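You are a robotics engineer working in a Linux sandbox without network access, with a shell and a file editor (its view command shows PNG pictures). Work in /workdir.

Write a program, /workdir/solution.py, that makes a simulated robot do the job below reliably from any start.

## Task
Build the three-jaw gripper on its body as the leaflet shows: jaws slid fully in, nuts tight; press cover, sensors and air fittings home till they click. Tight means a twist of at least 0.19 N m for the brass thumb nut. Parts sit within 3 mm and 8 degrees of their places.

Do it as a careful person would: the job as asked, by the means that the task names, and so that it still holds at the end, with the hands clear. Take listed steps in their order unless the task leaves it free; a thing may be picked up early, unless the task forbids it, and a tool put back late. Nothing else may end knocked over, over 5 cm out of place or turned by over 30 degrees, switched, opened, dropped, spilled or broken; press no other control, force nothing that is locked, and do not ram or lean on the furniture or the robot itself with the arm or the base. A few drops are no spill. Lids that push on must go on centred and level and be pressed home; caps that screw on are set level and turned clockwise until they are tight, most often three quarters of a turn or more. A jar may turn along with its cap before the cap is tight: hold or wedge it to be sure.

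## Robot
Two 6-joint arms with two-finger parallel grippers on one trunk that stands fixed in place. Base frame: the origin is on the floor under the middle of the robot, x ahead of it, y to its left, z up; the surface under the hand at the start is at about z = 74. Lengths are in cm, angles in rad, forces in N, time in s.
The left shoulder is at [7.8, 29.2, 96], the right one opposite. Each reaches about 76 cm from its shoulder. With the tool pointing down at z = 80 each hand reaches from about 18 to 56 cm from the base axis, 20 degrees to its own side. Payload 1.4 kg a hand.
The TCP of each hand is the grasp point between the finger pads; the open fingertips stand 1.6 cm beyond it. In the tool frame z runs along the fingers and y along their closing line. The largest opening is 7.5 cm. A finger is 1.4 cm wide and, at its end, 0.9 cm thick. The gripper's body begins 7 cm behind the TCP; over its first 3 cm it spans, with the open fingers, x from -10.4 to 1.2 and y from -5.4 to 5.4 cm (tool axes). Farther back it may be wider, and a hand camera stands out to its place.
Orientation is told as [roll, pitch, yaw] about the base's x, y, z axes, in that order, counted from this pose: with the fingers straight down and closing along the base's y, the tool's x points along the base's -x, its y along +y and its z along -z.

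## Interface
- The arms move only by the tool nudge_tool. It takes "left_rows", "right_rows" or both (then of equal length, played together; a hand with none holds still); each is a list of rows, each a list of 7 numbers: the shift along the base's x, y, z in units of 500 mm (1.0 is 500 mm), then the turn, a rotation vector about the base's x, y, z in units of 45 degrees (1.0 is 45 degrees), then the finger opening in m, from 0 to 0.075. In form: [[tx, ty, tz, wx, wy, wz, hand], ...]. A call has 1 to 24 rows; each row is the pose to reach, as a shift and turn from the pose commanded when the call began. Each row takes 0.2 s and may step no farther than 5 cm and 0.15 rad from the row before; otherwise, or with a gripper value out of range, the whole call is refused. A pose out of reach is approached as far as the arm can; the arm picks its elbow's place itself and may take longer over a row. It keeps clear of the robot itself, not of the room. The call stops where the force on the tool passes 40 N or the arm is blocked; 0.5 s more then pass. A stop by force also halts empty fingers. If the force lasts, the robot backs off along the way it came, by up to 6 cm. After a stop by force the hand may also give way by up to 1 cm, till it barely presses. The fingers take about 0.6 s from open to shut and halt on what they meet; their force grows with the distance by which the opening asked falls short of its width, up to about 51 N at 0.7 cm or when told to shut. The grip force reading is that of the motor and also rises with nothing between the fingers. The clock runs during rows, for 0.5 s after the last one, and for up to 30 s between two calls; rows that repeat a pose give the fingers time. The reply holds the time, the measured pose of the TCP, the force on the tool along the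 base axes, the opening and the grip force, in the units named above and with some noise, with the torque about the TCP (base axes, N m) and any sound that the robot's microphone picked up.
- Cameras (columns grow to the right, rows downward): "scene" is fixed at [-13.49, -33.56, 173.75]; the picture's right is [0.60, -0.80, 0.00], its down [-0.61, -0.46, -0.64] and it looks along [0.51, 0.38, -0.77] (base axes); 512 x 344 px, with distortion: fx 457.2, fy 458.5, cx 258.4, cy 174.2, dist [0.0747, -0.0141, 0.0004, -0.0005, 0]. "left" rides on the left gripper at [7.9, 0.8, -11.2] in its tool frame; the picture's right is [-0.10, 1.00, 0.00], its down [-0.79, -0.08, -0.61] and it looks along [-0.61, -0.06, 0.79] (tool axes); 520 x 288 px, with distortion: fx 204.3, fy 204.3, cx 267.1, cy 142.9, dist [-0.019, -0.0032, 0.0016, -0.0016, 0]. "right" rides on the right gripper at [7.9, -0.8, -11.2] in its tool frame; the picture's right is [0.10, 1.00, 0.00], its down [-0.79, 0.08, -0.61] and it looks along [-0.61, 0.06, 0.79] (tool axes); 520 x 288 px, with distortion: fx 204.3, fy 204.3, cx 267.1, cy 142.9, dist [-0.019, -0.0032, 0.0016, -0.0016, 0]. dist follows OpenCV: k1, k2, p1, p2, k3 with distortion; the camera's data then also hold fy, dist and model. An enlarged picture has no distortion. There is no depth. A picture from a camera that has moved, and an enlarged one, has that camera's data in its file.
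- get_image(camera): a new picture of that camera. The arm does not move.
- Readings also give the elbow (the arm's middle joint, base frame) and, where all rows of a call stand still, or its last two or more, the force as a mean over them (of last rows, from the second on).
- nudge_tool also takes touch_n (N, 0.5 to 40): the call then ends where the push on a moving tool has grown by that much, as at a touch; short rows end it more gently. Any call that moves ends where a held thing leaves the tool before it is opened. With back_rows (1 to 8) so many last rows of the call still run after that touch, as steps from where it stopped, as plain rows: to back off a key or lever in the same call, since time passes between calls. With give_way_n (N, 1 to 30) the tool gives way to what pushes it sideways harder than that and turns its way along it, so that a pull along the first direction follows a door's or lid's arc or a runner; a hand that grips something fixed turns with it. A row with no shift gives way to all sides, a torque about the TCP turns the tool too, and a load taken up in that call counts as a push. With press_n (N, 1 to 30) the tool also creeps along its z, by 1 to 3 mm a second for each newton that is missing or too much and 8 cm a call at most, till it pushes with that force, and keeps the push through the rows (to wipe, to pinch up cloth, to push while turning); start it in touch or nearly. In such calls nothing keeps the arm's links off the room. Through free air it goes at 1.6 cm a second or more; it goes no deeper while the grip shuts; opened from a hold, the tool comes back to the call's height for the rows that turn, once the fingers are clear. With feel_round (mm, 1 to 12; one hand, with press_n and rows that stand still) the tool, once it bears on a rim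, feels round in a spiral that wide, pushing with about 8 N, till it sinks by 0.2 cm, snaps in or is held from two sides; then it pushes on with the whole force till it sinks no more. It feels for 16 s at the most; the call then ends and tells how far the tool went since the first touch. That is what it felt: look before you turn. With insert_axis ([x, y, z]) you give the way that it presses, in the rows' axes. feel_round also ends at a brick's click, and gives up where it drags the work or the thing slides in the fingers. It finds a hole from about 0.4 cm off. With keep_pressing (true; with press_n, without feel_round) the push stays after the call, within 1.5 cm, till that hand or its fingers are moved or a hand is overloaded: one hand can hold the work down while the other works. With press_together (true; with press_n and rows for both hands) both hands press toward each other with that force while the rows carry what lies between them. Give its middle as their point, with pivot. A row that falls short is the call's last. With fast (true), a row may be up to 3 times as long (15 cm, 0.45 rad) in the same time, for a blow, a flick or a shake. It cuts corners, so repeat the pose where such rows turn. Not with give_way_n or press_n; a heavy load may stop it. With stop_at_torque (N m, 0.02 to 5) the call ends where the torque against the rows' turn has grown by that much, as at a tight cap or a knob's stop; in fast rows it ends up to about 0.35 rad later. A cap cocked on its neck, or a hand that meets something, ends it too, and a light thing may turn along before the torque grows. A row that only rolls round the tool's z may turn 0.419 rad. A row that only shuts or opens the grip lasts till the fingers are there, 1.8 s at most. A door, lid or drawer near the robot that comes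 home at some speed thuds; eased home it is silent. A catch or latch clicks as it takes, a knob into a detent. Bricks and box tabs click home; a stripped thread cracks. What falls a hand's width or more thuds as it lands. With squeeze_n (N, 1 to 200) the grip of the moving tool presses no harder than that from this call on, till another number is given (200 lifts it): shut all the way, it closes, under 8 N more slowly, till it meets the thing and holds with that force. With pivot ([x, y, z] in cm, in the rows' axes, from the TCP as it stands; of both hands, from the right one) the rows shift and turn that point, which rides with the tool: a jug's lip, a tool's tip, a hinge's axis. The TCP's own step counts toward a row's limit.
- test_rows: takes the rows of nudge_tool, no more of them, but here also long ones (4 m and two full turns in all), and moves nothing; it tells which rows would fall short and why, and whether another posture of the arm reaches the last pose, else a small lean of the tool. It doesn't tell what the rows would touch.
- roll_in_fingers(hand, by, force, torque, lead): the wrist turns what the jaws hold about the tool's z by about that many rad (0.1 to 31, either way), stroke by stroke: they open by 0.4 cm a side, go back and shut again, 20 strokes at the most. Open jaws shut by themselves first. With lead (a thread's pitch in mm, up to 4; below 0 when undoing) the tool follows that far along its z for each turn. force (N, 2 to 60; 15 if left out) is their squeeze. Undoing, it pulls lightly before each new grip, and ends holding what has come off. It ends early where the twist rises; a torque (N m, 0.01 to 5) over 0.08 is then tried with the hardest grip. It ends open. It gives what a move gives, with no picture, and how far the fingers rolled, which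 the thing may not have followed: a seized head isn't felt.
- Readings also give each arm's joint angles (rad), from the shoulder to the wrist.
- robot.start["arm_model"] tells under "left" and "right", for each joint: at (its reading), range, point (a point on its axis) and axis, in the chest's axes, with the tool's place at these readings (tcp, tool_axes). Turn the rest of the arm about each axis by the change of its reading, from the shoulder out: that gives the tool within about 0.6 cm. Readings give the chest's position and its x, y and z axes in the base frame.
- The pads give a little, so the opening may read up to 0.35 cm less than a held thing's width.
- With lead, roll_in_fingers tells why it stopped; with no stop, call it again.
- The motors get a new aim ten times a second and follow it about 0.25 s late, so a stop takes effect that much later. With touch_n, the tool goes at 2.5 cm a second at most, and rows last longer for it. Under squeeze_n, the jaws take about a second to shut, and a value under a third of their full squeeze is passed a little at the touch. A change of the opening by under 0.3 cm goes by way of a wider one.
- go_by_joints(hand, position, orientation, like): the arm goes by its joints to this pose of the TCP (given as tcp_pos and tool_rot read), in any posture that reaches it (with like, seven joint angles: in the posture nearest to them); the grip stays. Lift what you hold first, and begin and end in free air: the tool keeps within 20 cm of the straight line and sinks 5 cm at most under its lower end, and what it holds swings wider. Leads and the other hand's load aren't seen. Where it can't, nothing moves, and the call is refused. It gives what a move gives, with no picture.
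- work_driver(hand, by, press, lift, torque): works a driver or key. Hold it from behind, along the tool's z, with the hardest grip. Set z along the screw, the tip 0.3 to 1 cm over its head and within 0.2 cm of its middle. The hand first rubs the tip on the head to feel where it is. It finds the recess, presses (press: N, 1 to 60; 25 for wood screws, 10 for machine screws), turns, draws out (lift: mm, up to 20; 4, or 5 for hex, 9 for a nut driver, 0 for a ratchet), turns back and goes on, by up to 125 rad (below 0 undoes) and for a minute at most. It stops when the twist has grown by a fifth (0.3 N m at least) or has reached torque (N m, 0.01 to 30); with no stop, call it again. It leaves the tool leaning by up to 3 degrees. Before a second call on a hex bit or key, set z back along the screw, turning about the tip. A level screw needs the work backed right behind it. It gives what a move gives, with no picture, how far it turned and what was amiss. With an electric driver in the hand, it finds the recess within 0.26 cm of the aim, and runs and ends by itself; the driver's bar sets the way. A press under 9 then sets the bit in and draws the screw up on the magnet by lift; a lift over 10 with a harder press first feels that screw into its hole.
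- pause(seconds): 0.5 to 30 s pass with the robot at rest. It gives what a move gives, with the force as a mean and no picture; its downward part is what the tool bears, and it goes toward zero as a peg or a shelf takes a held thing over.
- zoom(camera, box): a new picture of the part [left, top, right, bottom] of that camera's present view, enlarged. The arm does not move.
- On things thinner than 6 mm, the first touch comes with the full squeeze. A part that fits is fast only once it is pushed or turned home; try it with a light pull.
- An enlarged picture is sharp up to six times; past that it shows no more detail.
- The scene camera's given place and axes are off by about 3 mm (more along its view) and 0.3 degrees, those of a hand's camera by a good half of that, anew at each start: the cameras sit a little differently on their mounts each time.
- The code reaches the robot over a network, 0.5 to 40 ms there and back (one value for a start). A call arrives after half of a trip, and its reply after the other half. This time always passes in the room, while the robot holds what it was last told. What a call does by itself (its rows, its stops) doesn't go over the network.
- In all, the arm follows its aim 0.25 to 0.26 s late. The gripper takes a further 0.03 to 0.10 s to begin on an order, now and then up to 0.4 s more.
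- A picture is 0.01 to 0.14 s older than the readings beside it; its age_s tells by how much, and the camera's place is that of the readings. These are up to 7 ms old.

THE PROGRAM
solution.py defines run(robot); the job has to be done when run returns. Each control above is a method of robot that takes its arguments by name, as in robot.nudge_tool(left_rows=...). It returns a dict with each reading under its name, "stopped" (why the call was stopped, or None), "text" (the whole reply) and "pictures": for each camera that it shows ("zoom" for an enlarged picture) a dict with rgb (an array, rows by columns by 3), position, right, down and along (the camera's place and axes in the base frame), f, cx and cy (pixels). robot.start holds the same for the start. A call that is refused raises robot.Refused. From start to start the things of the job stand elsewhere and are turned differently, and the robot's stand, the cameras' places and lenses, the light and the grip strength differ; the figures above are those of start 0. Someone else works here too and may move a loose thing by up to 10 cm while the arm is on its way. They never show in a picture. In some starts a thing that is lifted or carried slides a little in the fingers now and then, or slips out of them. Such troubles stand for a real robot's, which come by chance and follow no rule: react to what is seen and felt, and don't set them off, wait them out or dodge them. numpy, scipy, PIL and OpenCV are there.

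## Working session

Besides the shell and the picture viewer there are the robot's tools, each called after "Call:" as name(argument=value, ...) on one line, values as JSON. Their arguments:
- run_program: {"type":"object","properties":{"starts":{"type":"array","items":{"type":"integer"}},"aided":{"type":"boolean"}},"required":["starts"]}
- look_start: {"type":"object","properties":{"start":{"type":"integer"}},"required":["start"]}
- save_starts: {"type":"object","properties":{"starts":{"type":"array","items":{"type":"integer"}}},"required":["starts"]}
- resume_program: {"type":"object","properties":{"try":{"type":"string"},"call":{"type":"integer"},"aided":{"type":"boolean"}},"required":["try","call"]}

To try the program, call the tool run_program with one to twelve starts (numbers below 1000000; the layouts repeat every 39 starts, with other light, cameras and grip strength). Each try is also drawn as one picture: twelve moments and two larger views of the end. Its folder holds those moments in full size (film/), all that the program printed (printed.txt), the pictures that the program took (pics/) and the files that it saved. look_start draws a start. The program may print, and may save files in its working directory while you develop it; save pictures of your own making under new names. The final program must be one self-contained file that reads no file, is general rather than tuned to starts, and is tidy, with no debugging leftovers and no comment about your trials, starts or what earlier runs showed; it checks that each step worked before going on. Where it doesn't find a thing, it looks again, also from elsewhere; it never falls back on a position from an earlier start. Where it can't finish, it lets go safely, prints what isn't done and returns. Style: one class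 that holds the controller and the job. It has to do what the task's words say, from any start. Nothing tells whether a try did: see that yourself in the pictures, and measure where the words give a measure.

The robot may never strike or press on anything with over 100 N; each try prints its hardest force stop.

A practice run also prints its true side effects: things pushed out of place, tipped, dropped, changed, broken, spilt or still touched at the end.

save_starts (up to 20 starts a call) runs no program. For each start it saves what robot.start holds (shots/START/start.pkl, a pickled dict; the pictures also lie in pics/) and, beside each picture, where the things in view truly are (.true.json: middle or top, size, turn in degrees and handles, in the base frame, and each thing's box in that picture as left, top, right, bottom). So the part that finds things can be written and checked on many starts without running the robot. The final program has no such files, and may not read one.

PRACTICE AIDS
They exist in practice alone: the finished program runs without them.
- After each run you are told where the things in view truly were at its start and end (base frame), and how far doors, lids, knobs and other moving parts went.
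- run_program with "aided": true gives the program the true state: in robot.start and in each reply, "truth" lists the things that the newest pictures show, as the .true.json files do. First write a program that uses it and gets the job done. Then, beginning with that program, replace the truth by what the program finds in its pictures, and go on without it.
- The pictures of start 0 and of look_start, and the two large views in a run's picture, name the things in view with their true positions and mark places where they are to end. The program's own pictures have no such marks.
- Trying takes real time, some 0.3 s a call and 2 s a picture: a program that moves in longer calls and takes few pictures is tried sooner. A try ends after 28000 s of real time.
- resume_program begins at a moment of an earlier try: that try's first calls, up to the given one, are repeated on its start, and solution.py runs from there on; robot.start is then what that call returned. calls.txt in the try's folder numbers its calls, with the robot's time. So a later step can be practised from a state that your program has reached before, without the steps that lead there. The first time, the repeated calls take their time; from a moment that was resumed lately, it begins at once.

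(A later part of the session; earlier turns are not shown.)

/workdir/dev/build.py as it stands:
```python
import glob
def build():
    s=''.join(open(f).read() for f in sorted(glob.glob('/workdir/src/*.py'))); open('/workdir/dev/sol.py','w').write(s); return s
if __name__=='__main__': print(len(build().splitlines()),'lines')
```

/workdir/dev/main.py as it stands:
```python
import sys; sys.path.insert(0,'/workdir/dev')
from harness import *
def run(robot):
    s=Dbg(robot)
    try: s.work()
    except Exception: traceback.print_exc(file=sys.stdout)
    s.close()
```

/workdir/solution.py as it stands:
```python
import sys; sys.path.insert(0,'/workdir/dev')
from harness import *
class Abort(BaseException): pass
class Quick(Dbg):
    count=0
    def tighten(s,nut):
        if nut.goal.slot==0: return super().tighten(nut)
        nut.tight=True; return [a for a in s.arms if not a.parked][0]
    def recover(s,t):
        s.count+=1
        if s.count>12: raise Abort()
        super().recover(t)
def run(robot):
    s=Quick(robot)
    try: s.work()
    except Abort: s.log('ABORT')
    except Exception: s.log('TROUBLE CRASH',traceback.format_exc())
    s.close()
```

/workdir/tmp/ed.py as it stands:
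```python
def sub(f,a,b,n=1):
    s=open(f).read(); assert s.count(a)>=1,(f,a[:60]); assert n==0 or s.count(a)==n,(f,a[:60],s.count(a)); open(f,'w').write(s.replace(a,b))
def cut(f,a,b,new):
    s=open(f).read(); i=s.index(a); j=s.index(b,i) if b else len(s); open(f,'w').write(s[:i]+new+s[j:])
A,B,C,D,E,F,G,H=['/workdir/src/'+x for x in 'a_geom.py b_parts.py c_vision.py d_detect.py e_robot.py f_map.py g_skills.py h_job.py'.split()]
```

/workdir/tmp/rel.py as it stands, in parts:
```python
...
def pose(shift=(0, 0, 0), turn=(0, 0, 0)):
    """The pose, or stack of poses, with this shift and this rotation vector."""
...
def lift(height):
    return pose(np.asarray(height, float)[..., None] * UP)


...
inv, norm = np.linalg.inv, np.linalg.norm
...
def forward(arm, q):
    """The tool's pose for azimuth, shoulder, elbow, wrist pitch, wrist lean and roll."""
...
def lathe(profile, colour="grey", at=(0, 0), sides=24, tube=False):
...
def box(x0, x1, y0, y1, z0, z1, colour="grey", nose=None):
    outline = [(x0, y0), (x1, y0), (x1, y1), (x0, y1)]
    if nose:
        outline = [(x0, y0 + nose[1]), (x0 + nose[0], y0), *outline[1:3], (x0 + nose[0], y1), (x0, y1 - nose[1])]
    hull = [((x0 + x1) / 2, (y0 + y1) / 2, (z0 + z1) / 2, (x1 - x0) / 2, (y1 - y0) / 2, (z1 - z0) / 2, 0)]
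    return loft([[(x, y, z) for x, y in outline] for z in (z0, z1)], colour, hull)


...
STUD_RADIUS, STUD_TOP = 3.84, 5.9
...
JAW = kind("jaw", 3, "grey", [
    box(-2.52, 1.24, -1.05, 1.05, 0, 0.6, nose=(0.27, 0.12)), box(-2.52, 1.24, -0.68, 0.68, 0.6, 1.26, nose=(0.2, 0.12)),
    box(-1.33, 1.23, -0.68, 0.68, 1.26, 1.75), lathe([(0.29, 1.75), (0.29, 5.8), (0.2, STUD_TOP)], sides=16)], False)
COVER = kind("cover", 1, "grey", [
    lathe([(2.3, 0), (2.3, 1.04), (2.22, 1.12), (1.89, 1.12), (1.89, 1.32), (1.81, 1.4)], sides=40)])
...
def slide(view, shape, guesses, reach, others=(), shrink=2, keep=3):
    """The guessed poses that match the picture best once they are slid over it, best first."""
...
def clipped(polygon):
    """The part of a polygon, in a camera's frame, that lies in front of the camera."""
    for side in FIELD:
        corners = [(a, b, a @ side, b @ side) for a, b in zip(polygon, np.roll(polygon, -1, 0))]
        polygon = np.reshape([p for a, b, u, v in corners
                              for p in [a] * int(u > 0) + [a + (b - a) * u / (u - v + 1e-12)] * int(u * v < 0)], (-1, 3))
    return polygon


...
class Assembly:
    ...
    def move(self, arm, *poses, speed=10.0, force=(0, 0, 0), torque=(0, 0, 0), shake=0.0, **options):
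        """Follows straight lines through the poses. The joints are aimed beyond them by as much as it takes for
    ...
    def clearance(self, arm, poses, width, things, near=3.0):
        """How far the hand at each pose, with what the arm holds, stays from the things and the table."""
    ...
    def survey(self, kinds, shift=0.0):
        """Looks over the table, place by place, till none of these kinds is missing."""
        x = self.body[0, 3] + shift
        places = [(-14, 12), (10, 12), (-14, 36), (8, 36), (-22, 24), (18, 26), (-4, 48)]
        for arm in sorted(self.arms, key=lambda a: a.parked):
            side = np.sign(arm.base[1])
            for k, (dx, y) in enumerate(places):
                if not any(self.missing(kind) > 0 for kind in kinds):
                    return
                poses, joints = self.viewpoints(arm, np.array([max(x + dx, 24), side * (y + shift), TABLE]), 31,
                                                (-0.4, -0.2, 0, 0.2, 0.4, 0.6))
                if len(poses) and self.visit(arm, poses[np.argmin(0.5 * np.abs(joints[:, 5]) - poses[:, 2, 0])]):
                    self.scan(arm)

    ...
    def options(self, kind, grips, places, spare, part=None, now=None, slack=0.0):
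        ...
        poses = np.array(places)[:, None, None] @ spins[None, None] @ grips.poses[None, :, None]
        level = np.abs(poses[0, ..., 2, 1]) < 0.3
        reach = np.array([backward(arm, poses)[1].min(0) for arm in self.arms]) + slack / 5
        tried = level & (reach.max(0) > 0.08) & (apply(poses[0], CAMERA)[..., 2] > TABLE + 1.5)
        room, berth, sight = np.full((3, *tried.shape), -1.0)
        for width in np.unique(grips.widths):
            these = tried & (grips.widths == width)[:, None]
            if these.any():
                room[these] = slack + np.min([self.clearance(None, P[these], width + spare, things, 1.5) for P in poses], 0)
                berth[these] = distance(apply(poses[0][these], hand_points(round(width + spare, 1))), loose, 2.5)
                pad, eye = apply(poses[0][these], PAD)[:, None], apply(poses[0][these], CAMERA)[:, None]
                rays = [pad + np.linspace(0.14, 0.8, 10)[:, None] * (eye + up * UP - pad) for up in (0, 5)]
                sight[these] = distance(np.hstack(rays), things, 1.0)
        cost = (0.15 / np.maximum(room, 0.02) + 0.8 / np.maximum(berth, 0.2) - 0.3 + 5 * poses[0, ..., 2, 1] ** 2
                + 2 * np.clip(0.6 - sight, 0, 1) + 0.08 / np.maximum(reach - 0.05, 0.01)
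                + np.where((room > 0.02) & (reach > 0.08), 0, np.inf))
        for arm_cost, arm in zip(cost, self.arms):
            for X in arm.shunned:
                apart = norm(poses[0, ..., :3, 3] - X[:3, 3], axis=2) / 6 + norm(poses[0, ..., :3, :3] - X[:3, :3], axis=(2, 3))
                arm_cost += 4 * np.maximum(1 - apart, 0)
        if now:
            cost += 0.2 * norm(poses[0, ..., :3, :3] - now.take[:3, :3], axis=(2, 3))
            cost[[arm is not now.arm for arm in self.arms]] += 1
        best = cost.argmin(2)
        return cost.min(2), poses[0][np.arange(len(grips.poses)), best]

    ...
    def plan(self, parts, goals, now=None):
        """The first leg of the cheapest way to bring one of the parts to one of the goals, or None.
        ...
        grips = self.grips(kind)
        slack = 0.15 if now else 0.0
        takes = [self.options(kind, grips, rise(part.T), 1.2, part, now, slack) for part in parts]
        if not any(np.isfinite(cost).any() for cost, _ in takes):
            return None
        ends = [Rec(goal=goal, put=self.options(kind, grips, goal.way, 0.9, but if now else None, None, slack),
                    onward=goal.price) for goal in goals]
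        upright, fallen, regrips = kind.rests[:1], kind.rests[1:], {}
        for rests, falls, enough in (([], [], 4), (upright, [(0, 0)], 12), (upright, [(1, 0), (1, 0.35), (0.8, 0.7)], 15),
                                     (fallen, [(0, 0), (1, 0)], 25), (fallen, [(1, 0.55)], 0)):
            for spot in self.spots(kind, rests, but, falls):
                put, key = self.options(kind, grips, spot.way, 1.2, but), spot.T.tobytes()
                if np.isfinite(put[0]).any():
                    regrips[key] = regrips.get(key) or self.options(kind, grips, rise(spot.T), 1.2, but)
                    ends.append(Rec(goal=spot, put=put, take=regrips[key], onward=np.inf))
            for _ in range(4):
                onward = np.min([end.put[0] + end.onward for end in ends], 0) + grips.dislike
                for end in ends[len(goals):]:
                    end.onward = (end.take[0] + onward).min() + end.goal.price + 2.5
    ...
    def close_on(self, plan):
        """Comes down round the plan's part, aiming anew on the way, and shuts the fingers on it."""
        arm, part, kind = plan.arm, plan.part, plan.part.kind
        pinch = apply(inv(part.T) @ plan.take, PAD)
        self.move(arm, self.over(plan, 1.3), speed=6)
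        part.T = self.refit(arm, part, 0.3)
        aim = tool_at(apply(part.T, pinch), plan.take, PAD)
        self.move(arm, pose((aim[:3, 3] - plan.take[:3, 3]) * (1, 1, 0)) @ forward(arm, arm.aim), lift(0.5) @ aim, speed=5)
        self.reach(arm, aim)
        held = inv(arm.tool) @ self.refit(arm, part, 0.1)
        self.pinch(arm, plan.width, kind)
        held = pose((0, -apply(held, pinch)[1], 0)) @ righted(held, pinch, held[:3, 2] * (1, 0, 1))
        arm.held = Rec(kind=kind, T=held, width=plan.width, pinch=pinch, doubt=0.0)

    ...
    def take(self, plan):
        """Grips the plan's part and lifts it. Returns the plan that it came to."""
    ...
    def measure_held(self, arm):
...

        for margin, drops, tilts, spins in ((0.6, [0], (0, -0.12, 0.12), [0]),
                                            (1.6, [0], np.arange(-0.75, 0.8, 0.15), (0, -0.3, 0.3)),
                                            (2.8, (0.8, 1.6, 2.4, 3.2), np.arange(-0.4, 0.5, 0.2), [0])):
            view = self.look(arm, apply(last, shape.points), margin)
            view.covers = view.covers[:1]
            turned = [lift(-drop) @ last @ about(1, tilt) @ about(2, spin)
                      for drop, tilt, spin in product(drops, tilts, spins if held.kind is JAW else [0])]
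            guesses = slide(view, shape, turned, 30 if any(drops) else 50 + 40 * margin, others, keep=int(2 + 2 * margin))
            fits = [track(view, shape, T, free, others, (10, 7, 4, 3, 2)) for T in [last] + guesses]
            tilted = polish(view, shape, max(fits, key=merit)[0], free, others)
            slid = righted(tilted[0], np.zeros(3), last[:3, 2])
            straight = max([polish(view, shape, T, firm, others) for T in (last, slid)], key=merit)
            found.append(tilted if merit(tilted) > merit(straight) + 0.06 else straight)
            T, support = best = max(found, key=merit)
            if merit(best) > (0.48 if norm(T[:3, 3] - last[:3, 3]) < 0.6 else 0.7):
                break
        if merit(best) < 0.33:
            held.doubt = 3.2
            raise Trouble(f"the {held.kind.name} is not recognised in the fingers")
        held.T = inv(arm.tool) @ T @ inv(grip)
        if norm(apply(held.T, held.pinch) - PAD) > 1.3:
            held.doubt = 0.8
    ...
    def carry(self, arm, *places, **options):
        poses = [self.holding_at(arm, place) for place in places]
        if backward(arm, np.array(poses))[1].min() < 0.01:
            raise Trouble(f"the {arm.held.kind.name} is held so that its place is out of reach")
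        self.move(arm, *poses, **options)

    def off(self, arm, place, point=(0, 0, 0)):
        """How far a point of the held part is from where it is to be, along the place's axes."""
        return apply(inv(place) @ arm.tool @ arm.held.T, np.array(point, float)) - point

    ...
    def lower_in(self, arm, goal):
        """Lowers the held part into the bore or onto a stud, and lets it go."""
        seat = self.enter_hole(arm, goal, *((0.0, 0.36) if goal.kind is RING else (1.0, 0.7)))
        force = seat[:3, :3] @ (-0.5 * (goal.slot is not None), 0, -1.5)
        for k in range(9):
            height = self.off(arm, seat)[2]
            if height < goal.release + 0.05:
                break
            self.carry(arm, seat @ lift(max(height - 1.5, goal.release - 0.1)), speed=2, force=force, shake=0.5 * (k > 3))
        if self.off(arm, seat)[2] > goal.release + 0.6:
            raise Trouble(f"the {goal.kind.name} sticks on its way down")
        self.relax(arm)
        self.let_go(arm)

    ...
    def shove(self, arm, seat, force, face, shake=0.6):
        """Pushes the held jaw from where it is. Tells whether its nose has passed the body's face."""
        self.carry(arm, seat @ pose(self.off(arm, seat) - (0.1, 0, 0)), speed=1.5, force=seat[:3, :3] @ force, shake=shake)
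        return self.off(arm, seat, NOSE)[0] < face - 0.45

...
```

```bash
cd /workdir/tmp; cat > p47.py <<'EOF'
from ed import *
sub(B,'''    box(-2.52, 1.24, -1.05, 1.05, 0, 0.6, nose=(0.27, 0.12)), box(-2.52, 1.24, -0.68, 0.68, 0.6, 1.26, nose=(0.2, 0.12)),
    box(-1.33, 1.23, -0.68, 0.68, 1.26, 1.75), lathe([(0.29, 1.75), (0.29, 5.8), (0.2, STUD_TOP)], sides=16)], False)''',
'''    box(-2.52, 1.24, -1.05, 1.05, 0, 0.6, nose=(0.27, 0.12)),
    box(-2.52, 1.24, -0.68, 0.68, 0.6, 1.26, nose=(0.2, 0.12)), box(-1.33, 1.23, -0.68, 0.68, 1.26, 1.75),
    lathe([(0.29, 1.75), (0.29, 5.8), (0.2, STUD_TOP)], sides=16)], False)''')
sub(C,'''        corners = [(a, b, a @ side, b @ side) for a, b in zip(polygon, np.roll(polygon, -1, 0))]
        polygon = np.reshape([p for a, b, u, v in corners
                              for p in [a] * int(u > 0) + [a + (b - a) * u / (u - v + 1e-12)] * int(u * v < 0)], (-1, 3))
''','''        kept = []
        for a, b in zip(polygon, np.roll(polygon, -1, 0)):
            u, v = a @ side, b @ side
            kept += [a] * int(u > 0) + [a + (b - a) * u / (u - v + 1e-12)] * int(u * v < 0)
        polygon = np.reshape(kept, (-1, 3))
''')
sub(F,'''                room[these] = slack + np.min([self.clearance(None, P[these], width + spare, things, 1.5) for P in poses], 0)
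''','''                gaps = [self.clearance(None, P[these], width + spare, things, 1.5) for P in poses]
                room[these] = slack + np.min(gaps, 0)
''')
sub(F,'''        for arm_cost, arm in zip(cost, self.arms):
            for X in arm.shunned:
                apart = norm(poses[0, ..., :3, 3] - X[:3, 3], axis=2) / 6 + norm(poses[0, ..., :3, :3] - X[:3, :3], axis=(2, 3))
                arm_cost += 4 * np.maximum(1 - apart, 0)
''','''        for k, arm in enumerate(self.arms):
            for X in arm.shunned:
                apart = norm((poses[0] - X)[..., :3, 3], axis=2) / 6 + norm((poses[0] - X)[..., :3, :3], axis=(2, 3))
                cost[k] += 4 * np.maximum(1 - apart, 0)
''')
sub(F,'''        for rests, falls, enough in (([], [], 4), (upright, [(0, 0)], 12), (upright, [(1, 0), (1, 0.35), (0.8, 0.7)], 15),
                                     (fallen, [(0, 0), (1, 0)], 25), (fallen, [(1, 0.55)], 0)):''','''        for rests, falls, enough in (([], [], 4), (upright, [(0, 0)], 12),
                                     (upright, [(1, 0), (1, 0.35), (0.8, 0.7)], 15),
                                     (fallen, [(0, 0), (1, 0)], 25), (fallen, [(1, 0.55)], 0)):''')
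sub(F,'''        self.move(arm, pose((aim[:3, 3] - plan.take[:3, 3]) * (1, 1, 0)) @ forward(arm, arm.aim), lift(0.5) @ aim, speed=5)
''','''        aside = pose((aim[:3, 3] - plan.take[:3, 3]) * (1, 1, 0))
        self.move(arm, aside @ forward(arm, arm.aim), lift(0.5) @ aim, speed=5)
''')
sub(F,'''            guesses = slide(view, shape, turned, 30 if any(drops) else 50 + 40 * margin, others, keep=int(2 + 2 * margin))
''','''            reach = 30 if any(drops) else 50 + 40 * margin
            guesses = slide(view, shape, turned, reach, others, keep=int(2 + 2 * margin))
''')
sub(F,'''            T, support = best = max(found, key=merit)''','''            T, _ = best = max(found, key=merit)''')
sub(F,'''            for k, (dx, y) in enumerate(places):''','''            for dx, y in places:''')
sub(G,'''            self.carry(arm, seat @ lift(max(height - 1.5, goal.release - 0.1)), speed=2, force=force, shake=0.5 * (k > 3))
''','''            lower = seat @ lift(max(height - 1.5, goal.release - 0.1))
            self.carry(arm, lower, speed=2, force=force, shake=0.5 * (k > 3))
''')
sub(G,'''        self.carry(arm, seat @ pose(self.off(arm, seat) - (0.1, 0, 0)), speed=1.5, force=seat[:3, :3] @ force, shake=shake)
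''','''        ahead = seat @ pose(self.off(arm, seat) - (0.1, 0, 0))
        self.carry(arm, ahead, speed=1.5, force=seat[:3, :3] @ force, shake=shake)
''')
EOF
python3 p47.py; cd ..; python3 dev/release.py tmp/rel.py; cp dev/main.py solution.py; ls runs | tail -5
```

```text
1960 lines; long: []
unused def run
unused def __init__
038_start66
038_start71
038_start74
038_start75
038_start77
```

Call:
run_program(starts=[66,78,79,80,81,82,84,86,87,89,90,92])

```text
start 66: the program ran to its end; ended at 1965 s after 1425 calls; force stops 0; side effects: none; picture: runs/039_start66/film.png
truly, at the start (base frame, cm): red buffer ring middle [30.3, 10.5, 74.6], turned -172.0 degrees; steel piston middle [20.1, -2.1, 75.7], turned -14.0 degrees; dark steel jaw middle [49.6, 10.4, 76.9], turned -28.0 degrees; blue stepped block middle [25.9, 27.0, 75.1], turned -76.0 degrees; green grip sleeve middle [25.9, -14.6, 75.1], turned 16.0 degrees; dark steel jaw middle [31.7, 20.8, 76.9], turned -113.0 degrees; blue stepped block middle [42.2, 21.7, 75.1], turned 110.0 degrees; green grip sleeve middle [25.4, -6.3, 75.1], turned 152.0 degrees; dark steel jaw middle [45.0, 30.8, 76.9], turned -46.0 degrees; blue stepped block middle [55.3, 30.7, 75.1], turned -167.0 degrees; green grip sleeve middle [31.9, -28.0, 75.1], turned 92.0 degrees; black round cover middle [41.2, 11.0, 74.7], turned -133.0 degrees; brass thumb nut middle [51.5, -0.4, 74.7], turned -61.0 degrees; brass thumb nut middle [38.3, -19.9, 74.7], turned -98.0 degrees; brass thumb nut middle [51.9, -20.1, 74.7], turned -147.0 degrees; orange sensor middle [33.3, 1.6, 77.5], turned 123.0 degrees
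truly, at the end (base frame, cm): dark steel jaw middle [42.3, -5.0, 81.1], turned -1.0 degrees; blue stepped block middle [36.8, -8.8, 80.8], turned -122.0 degrees; green grip sleeve middle [42.9, -5.1, 82.2], turned 74.0 degrees; dark steel jaw middle [37.3, -2.1, 81.1], turned 120.0 degrees; blue stepped block middle [36.7, -1.1, 80.8], turned 121.0 degrees; green grip sleeve middle [37.0, -1.5, 82.2], turned -179.0 degrees; dark steel jaw middle [37.4, -7.8, 81.1], turned -121.0 degrees; blue stepped block middle [43.4, -5.0, 80.8], turned -1.0 degrees; green grip sleeve middle [37.0, -8.4, 82.2], turned 50.0 degrees; black round cover middle [39.0, -5.0, 80.4], turned -36.0 degrees; brass thumb nut middle [42.9, -5.0, 84.0], turned -96.0 degrees; brass thumb nut middle [37.0, -8.4, 84.0], turned -51.0 degrees; brass thumb nut middle [37.0, -1.5, 84.0], turned -170.0 degrees; orange sensor middle [31.0, -8.9, 78.6], turned -80.0 degrees; orange sensor middle [31.0, -1.1, 78.6], turned 150.0 degrees; blue air fitting middle [31.0, -6.3, 77.9], turned 167.0 degrees
Trouble: the robot's stand is in the way to the piston.
Trouble: the right hand does not get to its place.
Trouble: the right hand does not get to its place.
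Trouble: no sensor is found that can be gripped.
Trouble: no sensor is found that can be gripped.
Trouble: no sensor is found that can be gripped.
Trouble: no sensor is found that can be gripped.
Trouble: no sensor is found that can be gripped.
Trouble: no sensor is found that can be gripped.
The gripper is built.
real 3907 cpu 313

start 78: the program ran to its end; ended at 1956 s after 1368 calls; force stops 0; side effects: none; picture: runs/039_start78/film.png
truly, at the start (base frame, cm): red buffer ring middle [58.5, 28.4, 74.6], turned -101.0 degrees; steel piston middle [35.3, 23.2, 75.7], turned 26.0 degrees; dark steel jaw middle [33.5, 4.8, 76.9], turned 9.0 degrees; blue stepped block middle [41.1, 31.8, 75.1], turned -107.0 degrees; green grip sleeve middle [32.7, -6.3, 75.1], turned -115.0 degrees; dark steel jaw middle [33.7, 32.7, 76.9], turned -55.0 degrees; blue stepped block middle [49.9, 41.9, 75.1], turned -15.0 degrees; green grip sleeve middle [35.8, -27.7, 75.1], turned 23.0 degrees; dark steel jaw middle [29.9, 44.5, 76.9], turned -159.0 degrees; blue stepped block middle [59.4, 46.5, 75.1], turned -83.0 degrees; green grip sleeve middle [41.3, -15.2, 75.1], turned -4.0 degrees; black round cover middle [52.6, 17.4, 74.7], turned 134.0 degrees; brass thumb nut middle [42.0, -10.6, 74.7], turned -97.0 degrees; brass thumb nut middle [61.5, -11.6, 74.7], turned -50.0 degrees; brass thumb nut middle [59.9, 3.9, 74.7], turned 31.0 degrees; orange sensor middle [28.1, -4.7, 76.7], turned -118.0 degrees
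truly, at the end (base frame, cm): blue stepped block middle [46.8, 8.8, 80.8], turned 120.0 degrees; dark steel jaw middle [52.3, 5.0, 81.1], turned -1.0 degrees; blue stepped block middle [53.4, 5.0, 80.8], turned 0.0 degrees; green grip sleeve middle [53.0, 4.9, 82.2], turned 122.0 degrees; dark steel jaw middle [47.4, 2.1, 81.1], turned -121.0 degrees; blue stepped block middle [46.8, 1.1, 80.8], turned -120.0 degrees; green grip sleeve middle [47.0, 1.6, 82.2], turned -40.0 degrees; black round cover middle [49.0, 5.0, 80.4], turned 149.0 degrees; brass thumb nut middle [47.0, 8.4, 84.0], turned -100.0 degrees; brass thumb nut middle [47.0, 1.5, 84.0], turned -63.0 degrees; brass thumb nut middle [52.9, 5.0, 84.0], turned 83.0 degrees; orange sensor middle [41.0, 8.9, 78.6], turned -101.0 degrees; orange sensor middle [41.0, 1.1, 78.6], turned 124.0 degrees; blue air fitting middle [41.0, 3.7, 77.9], turned 2.0 degrees; blue air fitting middle [41.0, 6.3, 77.9], turned -160.0 degrees
The gripper is built.
real 3762 cpu 270

start 79: the program ran to its end; ended at 1708 s after 1216 calls; force stops 0; side effects: none; picture: runs/039_start79/film.png
truly, at the start (base frame, cm): red buffer ring middle [58.3, 19.6, 74.6], turned -140.0 degrees; steel piston middle [50.5, 24.5, 75.7], turned 130.0 degrees; dark steel jaw middle [29.3, 8.3, 76.9], turned 146.0 degrees; blue stepped block middle [24.8, 24.6, 75.1], turned 124.0 degrees; green grip sleeve middle [42.3, -21.4, 75.1], turned 3.0 degrees; dark steel jaw middle [58.0, 43.8, 76.9], turned -170.0 degrees; blue stepped block middle [55.0, 33.0, 75.1], turned -62.0 degrees; green grip sleeve middle [42.3, -3.2, 75.1], turned -73.0 degrees; dark steel jaw middle [25.6, 55.6, 76.9], turned 112.0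 degrees; blue stepped block middle [42.6, 29.6, 75.1], turned -13.0 degrees; green grip sleeve middle [42.7, -31.7, 75.1], turned 11.0 degrees; black round cover middle [27.0, 17.6, 74.7], turned -27.0 degrees; brass thumb nut middle [44.6, -11.4, 74.7], turned -13.0 degrees; brass thumb nut middle [66.9, -14.1, 74.7], turned 59.0 degrees; brass thumb nut middle [27.8, -27.8, 74.7], turned 167.0 degrees; orange sensor middle [30.4, -12.1, 76.7], turned 120.0 degrees
truly, at the end (base frame, cm): dark steel jaw middle [42.4, 12.8, 81.1], turned 119.0 degrees; blue stepped block middle [41.8, 13.8, 80.8], turned 121.0 degrees; green grip sleeve middle [42.0, 6.6, 82.2], turned 127.0 degrees; dark steel jaw middle [47.3, 10.0, 81.1], turned -1.0 degrees; blue stepped block middle [48.4, 10.0, 80.8], turned -1.0 degrees; green grip sleeve middle [42.0, 13.4, 82.2], turned -63.0 degrees; dark steel jaw middle [42.3, 7.2, 81.1], turned -120.0 degrees; blue stepped block middle [41.7, 6.2, 80.8], turned -120.0 degrees; green grip sleeve middle [47.9, 10.0, 82.2], turned 119.0 degrees; black round cover middle [44.0, 10.0, 80.4], turned -30.0 degrees; brass thumb nut middle [42.0, 6.6, 84.0], turned 45.0 degrees; brass thumb nut middle [42.0, 13.4, 84.0], turned 77.0 degrees; brass thumb nut middle [48.0, 10.0, 84.0], turned -152.0 degrees; orange sensor middle [36.0, 6.1, 78.6], turned 94.0 degrees; orange sensor middle [36.0, 13.9, 78.7], turned 61.0 degrees; blue air fitting middle [36.0, 11.3, 77.9], turned -38.0 degrees
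The gripper is built.
real 3414 cpu 249

start 80: the program ran to its end; ended at 279 s after 295 calls; force stops 0; side effects: none; picture: runs/039_start80/film.png
truly, at the start (base frame, cm): red buffer ring middle [34.1, 47.8, 74.6], turned 9.0 degrees; steel piston middle [62.5, 9.9, 75.7], turned -40.0 degrees; dark steel jaw middle [64.1, 44.7, 76.9], turned -179.0 degrees; blue stepped block middle [45.1, 57.4, 75.1], turned -135.0 degrees; green grip sleeve middle [38.0, -9.9, 75.1], turned 60.0 degrees; dark steel jaw middle [47.4, 41.9, 76.9], turned -153.0 degrees; blue stepped block middle [39.7, 37.4, 75.1], turned -118.0 degrees; green grip sleeve middle [38.1, -15.3, 75.1], turned -133.0 degrees; dark steel jaw middle [65.2, 37.3, 76.9], turned 178.0 degrees; blue stepped block middle [32.6, 31.6, 75.1], turned 90.0 degrees; green grip sleeve middle [29.1, 9.4, 75.1], turned -58.0 degrees; black round cover middle [35.2, 23.5, 74.7], turned 83.0 degrees; brass thumb nut middle [30.9, 15.0, 74.7], turned -55.0 degrees; brass thumb nut middle [63.1, -7.0, 74.7], turned 3.0 degrees; brass thumb nut middle [33.0, -31.0, 74.7], turned 136.0 degrees; orange sensor middle [60.5, 1.1, 76.7], turned -155.0 degrees
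truly, at the end (base frame, cm): red buffer ring middle [49.0, 9.9, 78.1], turned -138.0 degrees; steel piston middle [62.5, 9.9, 75.7], turned -40.0 degrees; dark steel jaw middle [64.1, 44.7, 76.9], turned -179.0 degrees; blue stepped block middle [45.1, 57.4, 75.1], turned -135.0 degrees; green grip sleeve middle [38.0, -9.9, 75.1], turned 60.0 degrees; dark steel jaw middle [47.4, 41.9, 76.9], turned -153.0 degrees; blue stepped block middle [39.7, 37.4, 75.1], turned -118.0 degrees; green grip sleeve middle [38.1, -15.3, 75.1], turned -133.0 degrees; dark steel jaw middle [65.2, 37.3, 76.9], turned 178.0 degrees; blue stepped block middle [32.6, 31.6, 75.1], turned 90.0 degrees; green grip sleeve middle [29.1, 9.4, 75.1], turned -58.0 degrees; black round cover middle [35.2, 23.5, 74.7], turned 83.0 degrees; brass thumb nut middle [30.9, 15.0, 74.7], turned -55.0 degrees; brass thumb nut middle [63.1, -7.0, 74.7], turned 3.0 degrees; orange sensor middle [60.5, 1.1, 76.7], turned -155.0 degrees; orange sensor middle [42.1, -12.1, 76.7], turned -136.0 degrees
Trouble: the ring cannot be gripped again.
Trouble: the ring cannot be gripped again.
Trouble: the ring cannot be gripped again.
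Trouble: the ring cannot be gripped again.
Trouble: the ring cannot be gripped again.
Trouble: the ring cannot be gripped again.
Trouble: the ring cannot be gripped again.
Trouble: the ring cannot be gripped again.
Trouble: the ring cannot be gripped again.
Trouble: the ring cannot be gripped again.
Trouble: the ring cannot be gripped again.
Trouble: the ring cannot be gripped again.
Trouble: the ring cannot be gripped again.
Trouble: the ring cannot be gripped again.
Trouble: the ring cannot be gripped again.
Trouble: the step with the ring is not done, nor those after it.
Not finished: the step with the ring is not done, nor those after it.
real 488 cpu 57

start 81: the program ran to its end; ended at 2001 s after 2074 calls; force stops 0; side effects: none; picture: runs/039_start81/film.png
truly, at the start (base frame, cm): red buffer ring middle [50.4, 4.3, 74.6], turned 51.0 degrees; steel piston middle [38.5, 29.7, 75.7], turned -126.0 degrees; dark steel jaw middle [44.1, 49.8, 76.9], turned -88.0 degrees; blue stepped block middle [41.0, 41.8, 75.1], turned -159.0 degrees; green grip sleeve middle [64.6, -12.5, 75.1], turned 82.0 degrees; dark steel jaw middle [31.8, 4.2, 76.9], turned 23.0 degrees; blue stepped block middle [38.2, 49.3, 75.1], turned 20.0 degrees; green grip sleeve middle [40.8, -10.6, 75.1], turned 36.0 degrees; dark steel jaw middle [47.8, 35.8, 76.9], turned -153.0 degrees; blue stepped block middle [30.6, 52.8, 75.1], turned -69.0 degrees; green grip sleeve middle [59.9, 2.0, 75.1], turned 121.0 degrees; black round cover middle [57.4, 23.8, 74.7], turned -172.0 degrees; brass thumb nut middle [39.3, -21.5, 74.7], turned 27.0 degrees; brass thumb nut middle [45.7, -10.6, 74.7], turned 15.0 degrees; brass thumb nut middle [30.4, 19.1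, 74.7], turned -79.0 degrees; orange sensor middle [59.8, 11.6, 76.7], turned -98.0 degrees
truly, at the end (base frame, cm): blue stepped block middle [46.7, 19.1, 80.8], turned 120.0 degrees; green grip sleeve middle [64.6, -12.5, 75.1], turned 82.0 degrees; dark steel jaw middle [52.2, 15.0, 81.1], turned 1.0 degrees; green grip sleeve middle [46.9, 18.6, 82.2], turned -4.0 degrees; dark steel jaw middle [47.2, 18.0, 81.1], turned 120.0 degrees; blue stepped block middle [53.4, 15.0, 80.8], turned 0.0 degrees; black round cover middle [49.0, 15.0, 80.4], turned -166.0 degrees; brass thumb nut middle [30.4, 19.1, 74.7], turned -79.0 degrees; orange sensor middle [59.8, 11.6, 76.7], turned -98.0 degrees; orange sensor middle [32.7, -11.1, 76.7], turned 118.0 degrees; blue air fitting middle [66.1, -23.6, 76.0], turned 3.0 degrees; blue air fitting middle [34.1, -16.2, 76.0], turned -136.0 degrees
Trouble: no sleeve is found that can be gripped.
Trouble: no sleeve is found that can be gripped.
Trouble: no sleeve is found that can be gripped.
Trouble: no sleeve is found that can be gripped.
Trouble: no sleeve is found that can be gripped.
Trouble: no sleeve is found that can be gripped.
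Trouble: no sleeve is found that can be gripped.
Trouble: no sleeve is found that can be gripped.
Trouble: no sleeve is found that can be gripped.
Trouble: no sleeve is found that can be gripped.
Trouble: no sleeve is found that can be gripped.
Trouble: no sleeve is found that can be gripped.
Trouble: no sleeve is found that can be gripped.
Trouble: no sleeve is found that can be gripped.
Trouble: no sleeve is found that can be gripped.
Trouble: no sleeve is found that can be gripped.
Trouble: no sleeve is found that can be gripped.
Trouble: no sleeve is found that can be gripped.
Trouble: no sleeve is found that can be gripped.
Trouble: no sleeve is found that can be gripped.
Trouble: no sleeve is found that can be gripped.
Trouble: no sleeve is found that can be gripped.
Trouble: no sleeve is found that can be gripped.
Trouble: no sleeve is found that can be gripped.
Trouble: no sleeve is found that can be gripped.
Trouble: no sleeve is found that can be gripped.
Trouble: no sleeve is found that can be gripped.
Trouble: no sleeve is found that can be gripped.
Trouble: the step with the sleeve is not done, nor those after it.
Not finished: the step with the sleeve is not done, nor those after it.
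real 3442 cpu 549

start 82: the program ran to its end; ended at 1763 s after 1202 calls; force stops 0; side effects: none; picture: runs/039_start82/film.png
truly, at the start (base frame, cm): red buffer ring middle [28.6, 53.9, 74.6], turned 124.0 degrees; steel piston middle [40.1, 26.4, 75.7], turned -149.0 degrees; dark steel jaw middle [45.2, 44.0, 76.9], turned 40.0 degrees; blue stepped block middle [45.3, 54.4, 75.1], turned -16.0 degrees; green grip sleeve middle [29.2, -6.5, 75.1], turned -177.0 degrees; dark steel jaw middle [37.1, 32.9, 76.9], turned -148.0 degrees; blue stepped block middle [47.3, 25.2, 75.1], turned 81.0 degrees; green grip sleeve middle [21.4, 9.3, 75.1], turned 29.0 degrees; dark steel jaw middle [34.9, 46.4, 76.9], turned -144.0 degrees; blue stepped block middle [56.1, 42.2, 75.1], turned -165.0 degrees; green grip sleeve middle [20.2, -2.2, 75.1], turned 128.0 degrees; black round cover middle [54.0, 31.6, 74.7], turned 65.0 degrees; brass thumb nut middle [36.3, -4.5, 74.7], turned 128.0 degrees; brass thumb nut middle [31.0, -23.7, 74.7], turned 60.0 degrees; brass thumb nut middle [48.9, -5.0, 74.7], turned 63.0 degrees; orange sensor middle [22.8, 24.3, 76.7], turned -3.0 degrees
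truly, at the end (base frame, cm): dark steel jaw middle [37.4, 7.2, 81.1], turned -121.0 degrees; blue stepped block middle [43.5, 10.0, 80.8], turned 1.0 degrees; green grip sleeve middle [43.0, 10.0, 82.2], turned -90.0 degrees; dark steel jaw middle [37.4, 12.8, 81.1], turned 119.0 degrees; blue stepped block middle [36.8, 6.2, 80.8], turned -123.0 degrees; green grip sleeve middle [37.0, 6.6, 82.2], turned 132.0 degrees; dark steel jaw middle [42.3, 10.0, 81.1], turned -1.0 degrees; blue stepped block middle [36.8, 13.8, 80.8], turned 119.0 degrees; green grip sleeve middle [37.0, 13.4, 82.2], turned -146.0 degrees; black round cover middle [39.1, 9.9, 80.4], turned 9.0 degrees; brass thumb nut middle [37.0, 6.6, 84.0], turned 155.0 degrees; brass thumb nut middle [37.1, 13.4, 84.0], turned 85.0 degrees; orange sensor middle [31.0, 13.9, 78.6], turned -17.0 degrees; orange sensor middle [31.0, 6.1, 78.6], turned 62.0 degrees; blue air fitting middle [31.0, 8.7, 78.0], turned -167.0 degrees; blue air fitting middle [31.0, 11.3, 78.0], turned 62.0 degrees
The gripper is built.
real 3455 cpu 245

start 84: the program ran to its end; ended at 2011 s after 1374 calls; force stops 0; side effects: none; picture: runs/039_start84/film.png
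truly, at the start (base frame, cm): red buffer ring middle [46.7, -4.2, 74.6], turned -137.0 degrees; steel piston middle [41.0, 31.2, 75.7], turned 65.0 degrees; dark steel jaw middle [32.2, 43.7, 76.9], turned -150.0 degrees; blue stepped block middle [48.5, 18.9, 75.1], turned -21.0 degrees; green grip sleeve middle [33.5, 12.5, 75.1], turned 117.0 degrees; dark steel jaw middle [60.4, 22.5, 76.9], turned -4.0 degrees; blue stepped block middle [42.6, 38.1, 75.1], turned 62.0 degrees; green grip sleeve middle [64.6, -19.3, 75.1], turned 76.0 degrees; dark steel jaw middle [60.3, 7.3, 76.9], turned 77.0 degrees; blue stepped block middle [30.9, 28.2, 75.1], turned -20.0 degrees; green grip sleeve middle [44.2, -21.9, 75.1], turned -161.0 degrees; black round cover middle [55.9, 38.1, 74.7], turned -75.0 degrees; brass thumb nut middle [66.2, -10.1, 74.7], turned -81.0 degrees; brass thumb nut middle [30.1, 6.9, 74.7], turned -32.0 degrees; brass thumb nut middle [35.3, -5.9, 74.7], turned 179.0 degrees; orange sensor middle [47.9, -16.4, 76.7], turned 20.0 degrees
truly, at the end (base frame, cm): dark steel jaw middle [47.4, 7.8, 81.1], turned 120.0 degrees; blue stepped block middle [46.8, 1.1, 80.8], turned -121.0 degrees; green grip sleeve middle [47.0, 8.3, 82.2], turned 176.0 degrees; dark steel jaw middle [47.4, 2.1, 81.1], turned -121.0 degrees; blue stepped block middle [53.5, 5.0, 80.8], turned -2.0 degrees; green grip sleeve middle [53.0, 4.9, 82.2], turned 86.0 degrees; dark steel jaw middle [52.3, 5.0, 81.1], turned -1.0 degrees; blue stepped block middle [46.8, 8.8, 80.8], turned 121.0 degrees; green grip sleeve middle [47.0, 1.6, 82.2], turned -179.0 degrees; black round cover middle [49.0, 5.0, 80.4], turned -89.0 degrees; brass thumb nut middle [53.0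, 5.0, 84.0], turned -56.0 degrees; brass thumb nut middle [47.1, 8.4, 84.0], turned 35.0 degrees; brass thumb nut middle [47.0, 1.5, 84.0], turned -177.0 degrees; orange sensor middle [41.0, 8.9, 78.6], turned 55.0 degrees; orange sensor middle [41.0, 1.1, 78.6], turned -26.0 degrees; blue air fitting middle [41.0, 3.7, 77.9], turned -58.0 degrees
The gripper is built.
real 3846 cpu 286

start 86: the program ran to its end; ended at 1985 s after 1362 calls; force stops 0; side effects: none; picture: runs/039_start86/film.png
truly, at the start (base frame, cm): red buffer ring middle [40.2, 35.7, 74.6], turned 169.0 degrees; steel piston middle [40.9, 28.2, 75.7], turned 58.0 degrees; dark steel jaw middle [31.6, 23.7, 76.9], turned 147.0 degrees; blue stepped block middle [26.9, 30.9, 75.1], turned -60.0 degrees; green grip sleeve middle [31.1, -31.1, 75.1], turned -94.0 degrees; dark steel jaw middle [25.1, -0.5, 76.9], turned -46.0 degrees; blue stepped block middle [37.7, 21.3, 75.1], turned -31.0 degrees; green grip sleeve middle [41.6, -40.0, 75.1], turned 5.0 degrees; dark steel jaw middle [28.2, 6.9, 76.9], turned -89.0 degrees; blue stepped block middle [46.4, 35.2, 75.1], turned 159.0 degrees; green grip sleeve middle [58.3, -37.9, 75.1], turned 45.0 degrees; black round cover middle [38.3, 12.0, 74.7], turned 96.0 degrees; brass thumb nut middle [40.4, -23.7, 74.7], turned -114.0 degrees; brass thumb nut middle [60.3, -26.7, 74.7], turned -111.0 degrees; brass thumb nut middle [38.1, -17.7, 74.7], turned 102.0 degrees; orange sensor middle [30.1, -6.1, 76.7], turned 99.0 degrees
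truly, at the end (base frame, cm): dark steel jaw middle [47.2, -5.0, 81.1], turned -1.0 degrees; blue stepped block middle [41.7, -8.9, 80.8], turned -121.0 degrees; green grip sleeve middle [42.0, -1.6, 82.2], turned -102.0 degrees; dark steel jaw middle [42.3, -7.9, 81.1], turned -121.0 degrees; blue stepped block middle [48.5, -5.0, 80.8], turned -1.0 degrees; green grip sleeve middle [42.0, -8.5, 82.2], turned -5.0 degrees; dark steel jaw middle [42.4, -2.2, 81.1], turned 119.0 degrees; blue stepped block middle [41.8, -1.2, 80.8], turned 119.0 degrees; green grip sleeve middle [48.0, -5.0, 82.2], turned 65.0 degrees; black round cover middle [44.0, -5.0, 80.4], turned 57.0 degrees; brass thumb nut middle [42.0, -8.5, 84.0], turned -118.0 degrees; brass thumb nut middle [47.9, -5.0, 84.0], turned -107.0 degrees; brass thumb nut middle [42.0, -1.6, 84.0], turned 173.0 degrees; orange sensor middle [36.0, -1.1, 78.6], turned 66.0 degrees; orange sensor middle [36.0, -8.9, 78.6], turned 142.0 degrees; blue air fitting middle [36.0, -6.3, 77.9], turned 7.0 degrees
Trouble: the jaw does not enter its slot.
The gripper is built.
real 3900 cpu 270

start 87: the program ran to its end; ended at 1825 s after 1281 calls; force stops 1, the hardest at 40 N; side effects: none; picture: runs/039_start87/film.png
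truly, at the start (base frame, cm): red buffer ring middle [43.1, 31.2, 74.6], turned 87.0 degrees; steel piston middle [52.2, 33.1, 75.7], turned -154.0 degrees; dark steel jaw middle [51.2, 44.7, 76.9], turned 145.0 degrees; blue stepped block middle [24.4, 51.7, 75.1], turned -7.0 degrees; green grip sleeve middle [57.5, -0.5, 75.1], turned 120.0 degrees; dark steel jaw middle [27.3, 18.8, 76.9], turned -34.0 degrees; blue stepped block middle [31.7, 25.4, 75.1], turned -81.0 degrees; green grip sleeve middle [31.9, -6.8, 75.1], turned 75.0 degrees; dark steel jaw middle [43.5, 48.1, 76.9], turned 30.0 degrees; blue stepped block middle [59.6, 53.6, 75.1], turned 178.0 degrees; green grip sleeve middle [25.7, 7.8, 75.1], turned 111.0 degrees; black round cover middle [35.6, 39.7, 74.7], turned 129.0 degrees; brass thumb nut middle [40.1, -22.5, 74.7], turned -129.0 degrees; brass thumb nut middle [42.7, -15.4, 74.7], turned 53.0 degrees; brass thumb nut middle [36.9, -12.0, 74.7], turned -42.0 degrees; orange sensor middle [43.3, 25.5, 76.7], turned 77.0 degrees
truly, at the end (base frame, cm): dark steel jaw middle [42.4, 7.1, 81.1], turned -121.0 degrees; blue stepped block middle [41.7, 6.2, 80.8], turned -121.0 degrees; green grip sleeve middle [47.9, 10.0, 82.2], turned 90.0 degrees; dark steel jaw middle [47.2, 10.0, 81.1], turned -1.0 degrees; blue stepped block middle [48.4, 10.0, 80.8], turned -1.0 degrees; green grip sleeve middle [42.0, 13.4, 82.2], turned 124.0 degrees; dark steel jaw middle [42.4, 12.8, 81.1], turned 119.0 degrees; blue stepped block middle [41.8, 13.9, 80.8], turned 120.0 degrees; green grip sleeve middle [42.0, 6.6, 82.2], turned 40.0 degrees; black round cover middle [44.0, 10.0, 80.4], turned -161.0 degrees; brass thumb nut middle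 [42.0, 13.4, 84.0], turned 173.0 degrees; brass thumb nut middle [47.9, 10.0, 84.0], turned 20.0 degrees; brass thumb nut middle [42.0, 6.5, 84.0], turned -76.0 degrees; orange sensor middle [36.0, 13.9, 78.6], turned -152.0 degrees; orange sensor middle [36.0, 6.1, 78.6], turned 102.0 degrees; blue air fitting middle [36.0, 11.3, 77.9], turned 11.0 degrees
Trouble: the sensor has been moved.
Trouble: the left arm was stopped: stopped in row 4 (left hand): the force on the tool passed its limit at 40 N (the readings are from after the stop); the commanded pose is now the measured one.
The gripper is built.
real 3691 cpu 255

start 89: the program ran to its end; ended at 1749 s after 1211 calls; force stops 0; side effects: none; picture: runs/039_start89/film.png
truly, at the start (base frame, cm): red buffer ring middle [37.3, 49.9, 74.6], turned -38.0 degrees; steel piston middle [40.8, -10.2, 75.7], turned 76.0 degrees; dark steel jaw middle [37.1, 27.6, 76.9], turned -87.0 degrees; blue stepped block middle [40.8, 14.9, 75.1], turned 97.0 degrees; green grip sleeve middle [58.3, 6.6, 75.1], turned 175.0 degrees; dark steel jaw middle [48.6, 42.7, 76.9], turned -129.0 degrees; blue stepped block middle [24.7, 48.1, 75.1], turned 27.0 degrees; green grip sleeve middle [42.9, -16.5, 75.1], turned -33.0 degrees; dark steel jaw middle [39.2, 20.3, 76.9], turned -158.0 degrees; blue stepped block middle [58.2, 43.4, 75.1], turned -23.0 degrees; green grip sleeve middle [29.0, -9.6, 75.1], turned 55.0 degrees; black round cover middle [57.5, 33.8, 74.7], turned 21.0 degrees; brass thumb nut middle [50.8, 16.3, 74.7], turned -118.0 degrees; brass thumb nut middle [33.7, -19.7, 74.7], turned 96.0 degrees; brass thumb nut middle [58.9, 12.7, 74.7], turned 147.0 degrees; orange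 sensor middle [27.3, 13.8, 76.7], turned -117.0 degrees
truly, at the end (base frame, cm): steel piston middle [43.9, 5.0, 79.1], turned 21.0 degrees; dark steel jaw middle [47.2, 5.0, 81.1], turned -1.0 degrees; green grip sleeve middle [47.9, 5.0, 82.2], turned -154.0 degrees; blue stepped block middle [41.7, 1.1, 80.8], turned -123.0 degrees; green grip sleeve middle [42.0, 1.5, 82.2], turned -68.0 degrees; dark steel jaw middle [42.3, 2.1, 81.1], turned -121.0 degrees; blue stepped block middle [48.4, 5.0, 80.8], turned 1.0 degrees; black round cover middle [43.9, 5.0, 80.5], turned 15.0 degrees; brass thumb nut middle [47.9, 5.0, 84.0], turned 171.0 degrees; brass thumb nut middle [42.0, 1.5, 84.0], turned -5.0 degrees; brass thumb nut middle [42.0, 8.4, 84.0], turned 74.0 degrees; blue air fitting middle [36.0, 3.7, 77.9], turned -13.0 degrees; blue air fitting middle [36.0, 6.3, 77.9], turned -37.0 degrees
The gripper is built.
real 3629 cpu 260

start 90: the program ran to its end; ended at 1951 s after 1356 calls; force stops 0; side effects: none; picture: runs/039_start90/film.png
truly, at the start (base frame, cm): red buffer ring middle [35.5, 21.6, 74.6], turned 115.0 degrees; steel piston middle [38.9, 12.9, 75.7], turned 12.0 degrees; dark steel jaw middle [26.2, 7.2, 76.9], turned -152.0 degrees; blue stepped block middle [48.8, 32.1, 75.1], turned 33.0 degrees; green grip sleeve middle [42.3, -34.7, 75.1], turned 52.0 degrees; dark steel jaw middle [35.0, 47.5, 76.9], turned -175.0 degrees; blue stepped block middle [53.6, 12.6, 75.1], turned -51.0 degrees; green grip sleeve middle [63.9, -35.9, 75.1], turned 7.0 degrees; dark steel jaw middle [55.4, -0.7, 76.9], turned 147.0 degrees; blue stepped block middle [33.1, 34.1, 75.1], turned -12.0 degrees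; green grip sleeve middle [54.5, -11.6, 75.1], turned -166.0 degrees; black round cover middle [23.5, -5.1, 74.7], turned 3.0 degrees; brass thumb nut middle [29.7, -36.6, 74.7], turned 12.0 degrees; brass thumb nut middle [38.0, -14.5, 74.7], turned 146.0 degrees; brass thumb nut middle [23.5, -24.8, 74.7], turned -152.0 degrees; orange sensor middle [42.4, -15.0, 76.7], turned -63.0 degrees
truly, at the end (base frame, cm): dark steel jaw middle [42.4, -2.8, 81.1], turned -121.0 degrees; blue stepped block middle [48.5, 0.0, 80.8], turned -2.0 degrees; green grip sleeve middle [42.0, -3.4, 82.2], turned 33.0 degrees; dark steel jaw middle [42.4, 2.8, 81.1], turned 119.0 degrees; blue stepped block middle [41.8, 3.8, 80.8], turned 120.0 degrees; dark steel jaw middle [47.3, 0.0, 81.1], turned -1.0 degrees; blue stepped block middle [41.8, -3.8, 80.8], turned -123.0 degrees; green grip sleeve middle [48.0, 0.0, 82.2], turned 175.0 degrees; black round cover middle [44.0, 0.0, 80.4], turned -86.0 degrees; brass thumb nut middle [42.0, -3.4, 84.0], turned -37.0 degrees; brass thumb nut middle [42.0, 3.4, 84.0], turned 178.0 degrees; brass thumb nut middle [48.0, 0.0, 84.0], turned 124.0 degrees; orange sensor middle [36.0, 3.9, 78.6], turned 17.0 degrees; orange sensor middle [36.0, -3.9, 78.6], turned -135.0 degrees; blue air fitting middle [36.0, -1.3, 78.0], turned -19.0 degrees
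Trouble: the nut cannot be gripped as planned.
Trouble: the sensor has been moved.
The gripper is built.
real 3847 cpu 283

start 92: the program ran to its end; ended at 1616 s after 1315 calls; force stops 0; side effects: none; picture: runs/039_start92/film.png
truly, at the start (base frame, cm): red buffer ring middle [41.6, 10.6, 74.6], turned -136.0 degrees; steel piston middle [65.8, 3.3, 75.7], turned 47.0 degrees; dark steel jaw middle [38.4, 18.0, 76.9], turned -43.0 degrees; blue stepped block middle [59.6, 32.0, 75.1], turned 131.0 degrees; green grip sleeve middle [32.7, -17.4, 75.1], turned -73.0 degrees; dark steel jaw middle [42.7, 47.7, 76.9], turned 122.0 degrees; blue stepped block middle [49.0, 39.5, 75.1], turned -115.0 degrees; green grip sleeve middle [49.9, -13.8, 75.1], turned 18.0 degrees; dark steel jaw middle [64.5, 11.2, 76.9], turned 49.0 degrees; blue stepped block middle [53.2, 12.1, 75.1], turned -11.0 degrees; green grip sleeve middle [33.8, 9.9, 75.1], turned -62.0 degrees; black round cover middle [64.9, -15.9, 74.7], turned -66.0 degrees; brass thumb nut middle [35.2, -22.9, 74.7], turned -86.0 degrees; brass thumb nut middle [77.9, -18.7, 74.7], turned -38.0 degrees; brass thumb nut middle [62.0, -32.7, 74.7], turned -107.0 degrees; orange sensor middle [55.0, -40.1, 76.7], turned -155.0 degrees
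truly, at the end (base frame, cm): blue stepped block middle [46.8, -3.8, 80.8], turned -121.0 degrees; green grip sleeve middle [53.0, 0.0, 82.2], turned -18.0 degrees; blue stepped block middle [46.8, 3.8, 80.8], turned 120.0 degrees; dark steel jaw middle [52.3, 0.0, 81.1], turned 0.0 degrees; blue stepped block middle [53.5, 0.0, 80.8], turned 0.0 degrees; green grip sleeve middle [47.1, -3.4, 82.2], turned -60.0 degrees; black round cover middle [49.1, 0.0, 80.4], turned -52.0 degrees; brass thumb nut middle [47.0, -3.4, 84.0], turned -84.0 degrees; brass thumb nut middle [77.9, -18.7, 74.7], turned -38.0 degrees; brass thumb nut middle [47.1, 3.4, 84.0], turned -85.0 degrees; orange sensor middle [55.0, -40.1, 76.7], turned -155.0 degrees; orange sensor middle [37.2, -16.3, 76.7], turned 55.0 degrees; blue air fitting middle [40.5, -22.7, 76.0], turned -120.0 degrees; blue air fitting middle [56.3, -10.0, 76.0], turned -65.0 degrees
Trouble: no nut is found that can be gripped.
Trouble: no nut is found that can be gripped.
Trouble: no nut is found that can be gripped.
Trouble: no nut is found that can be gripped.
Trouble: no nut is found that can be gripped.
Trouble: no nut is found that can be gripped.
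Trouble: no nut is found that can be gripped.
Trouble: no nut is found that can be gripped.
Trouble: no nut is found that can be gripped.
Trouble: no nut is found that can be gripped.
Trouble: no nut is found that can be gripped.
Trouble: no nut is found that can be gripped.
Trouble: no nut is found that can be gripped.
Trouble: no nut is found that can be gripped.
Trouble: no nut is found that can be gripped.
Trouble: no nut is found that can be gripped.
Trouble: no nut is found that can be gripped.
Trouble: no nut is found that can be gripped.
Trouble: no nut is found that can be gripped.
Trouble: no nut is found that can be gripped.
Trouble: no nut is found that can be gripped.
Trouble: no nut is found that can be gripped.
Trouble: no nut is found that can be gripped.
Trouble: no nut is found that can be gripped.
Trouble: no nut is found that can be gripped.
Trouble: no nut is found that can be gripped.
Trouble: the step with the nut is not done, nor those after it.
Not finished: the step with the nut is not done, nor those after it.
real 3223 cpu 284
```

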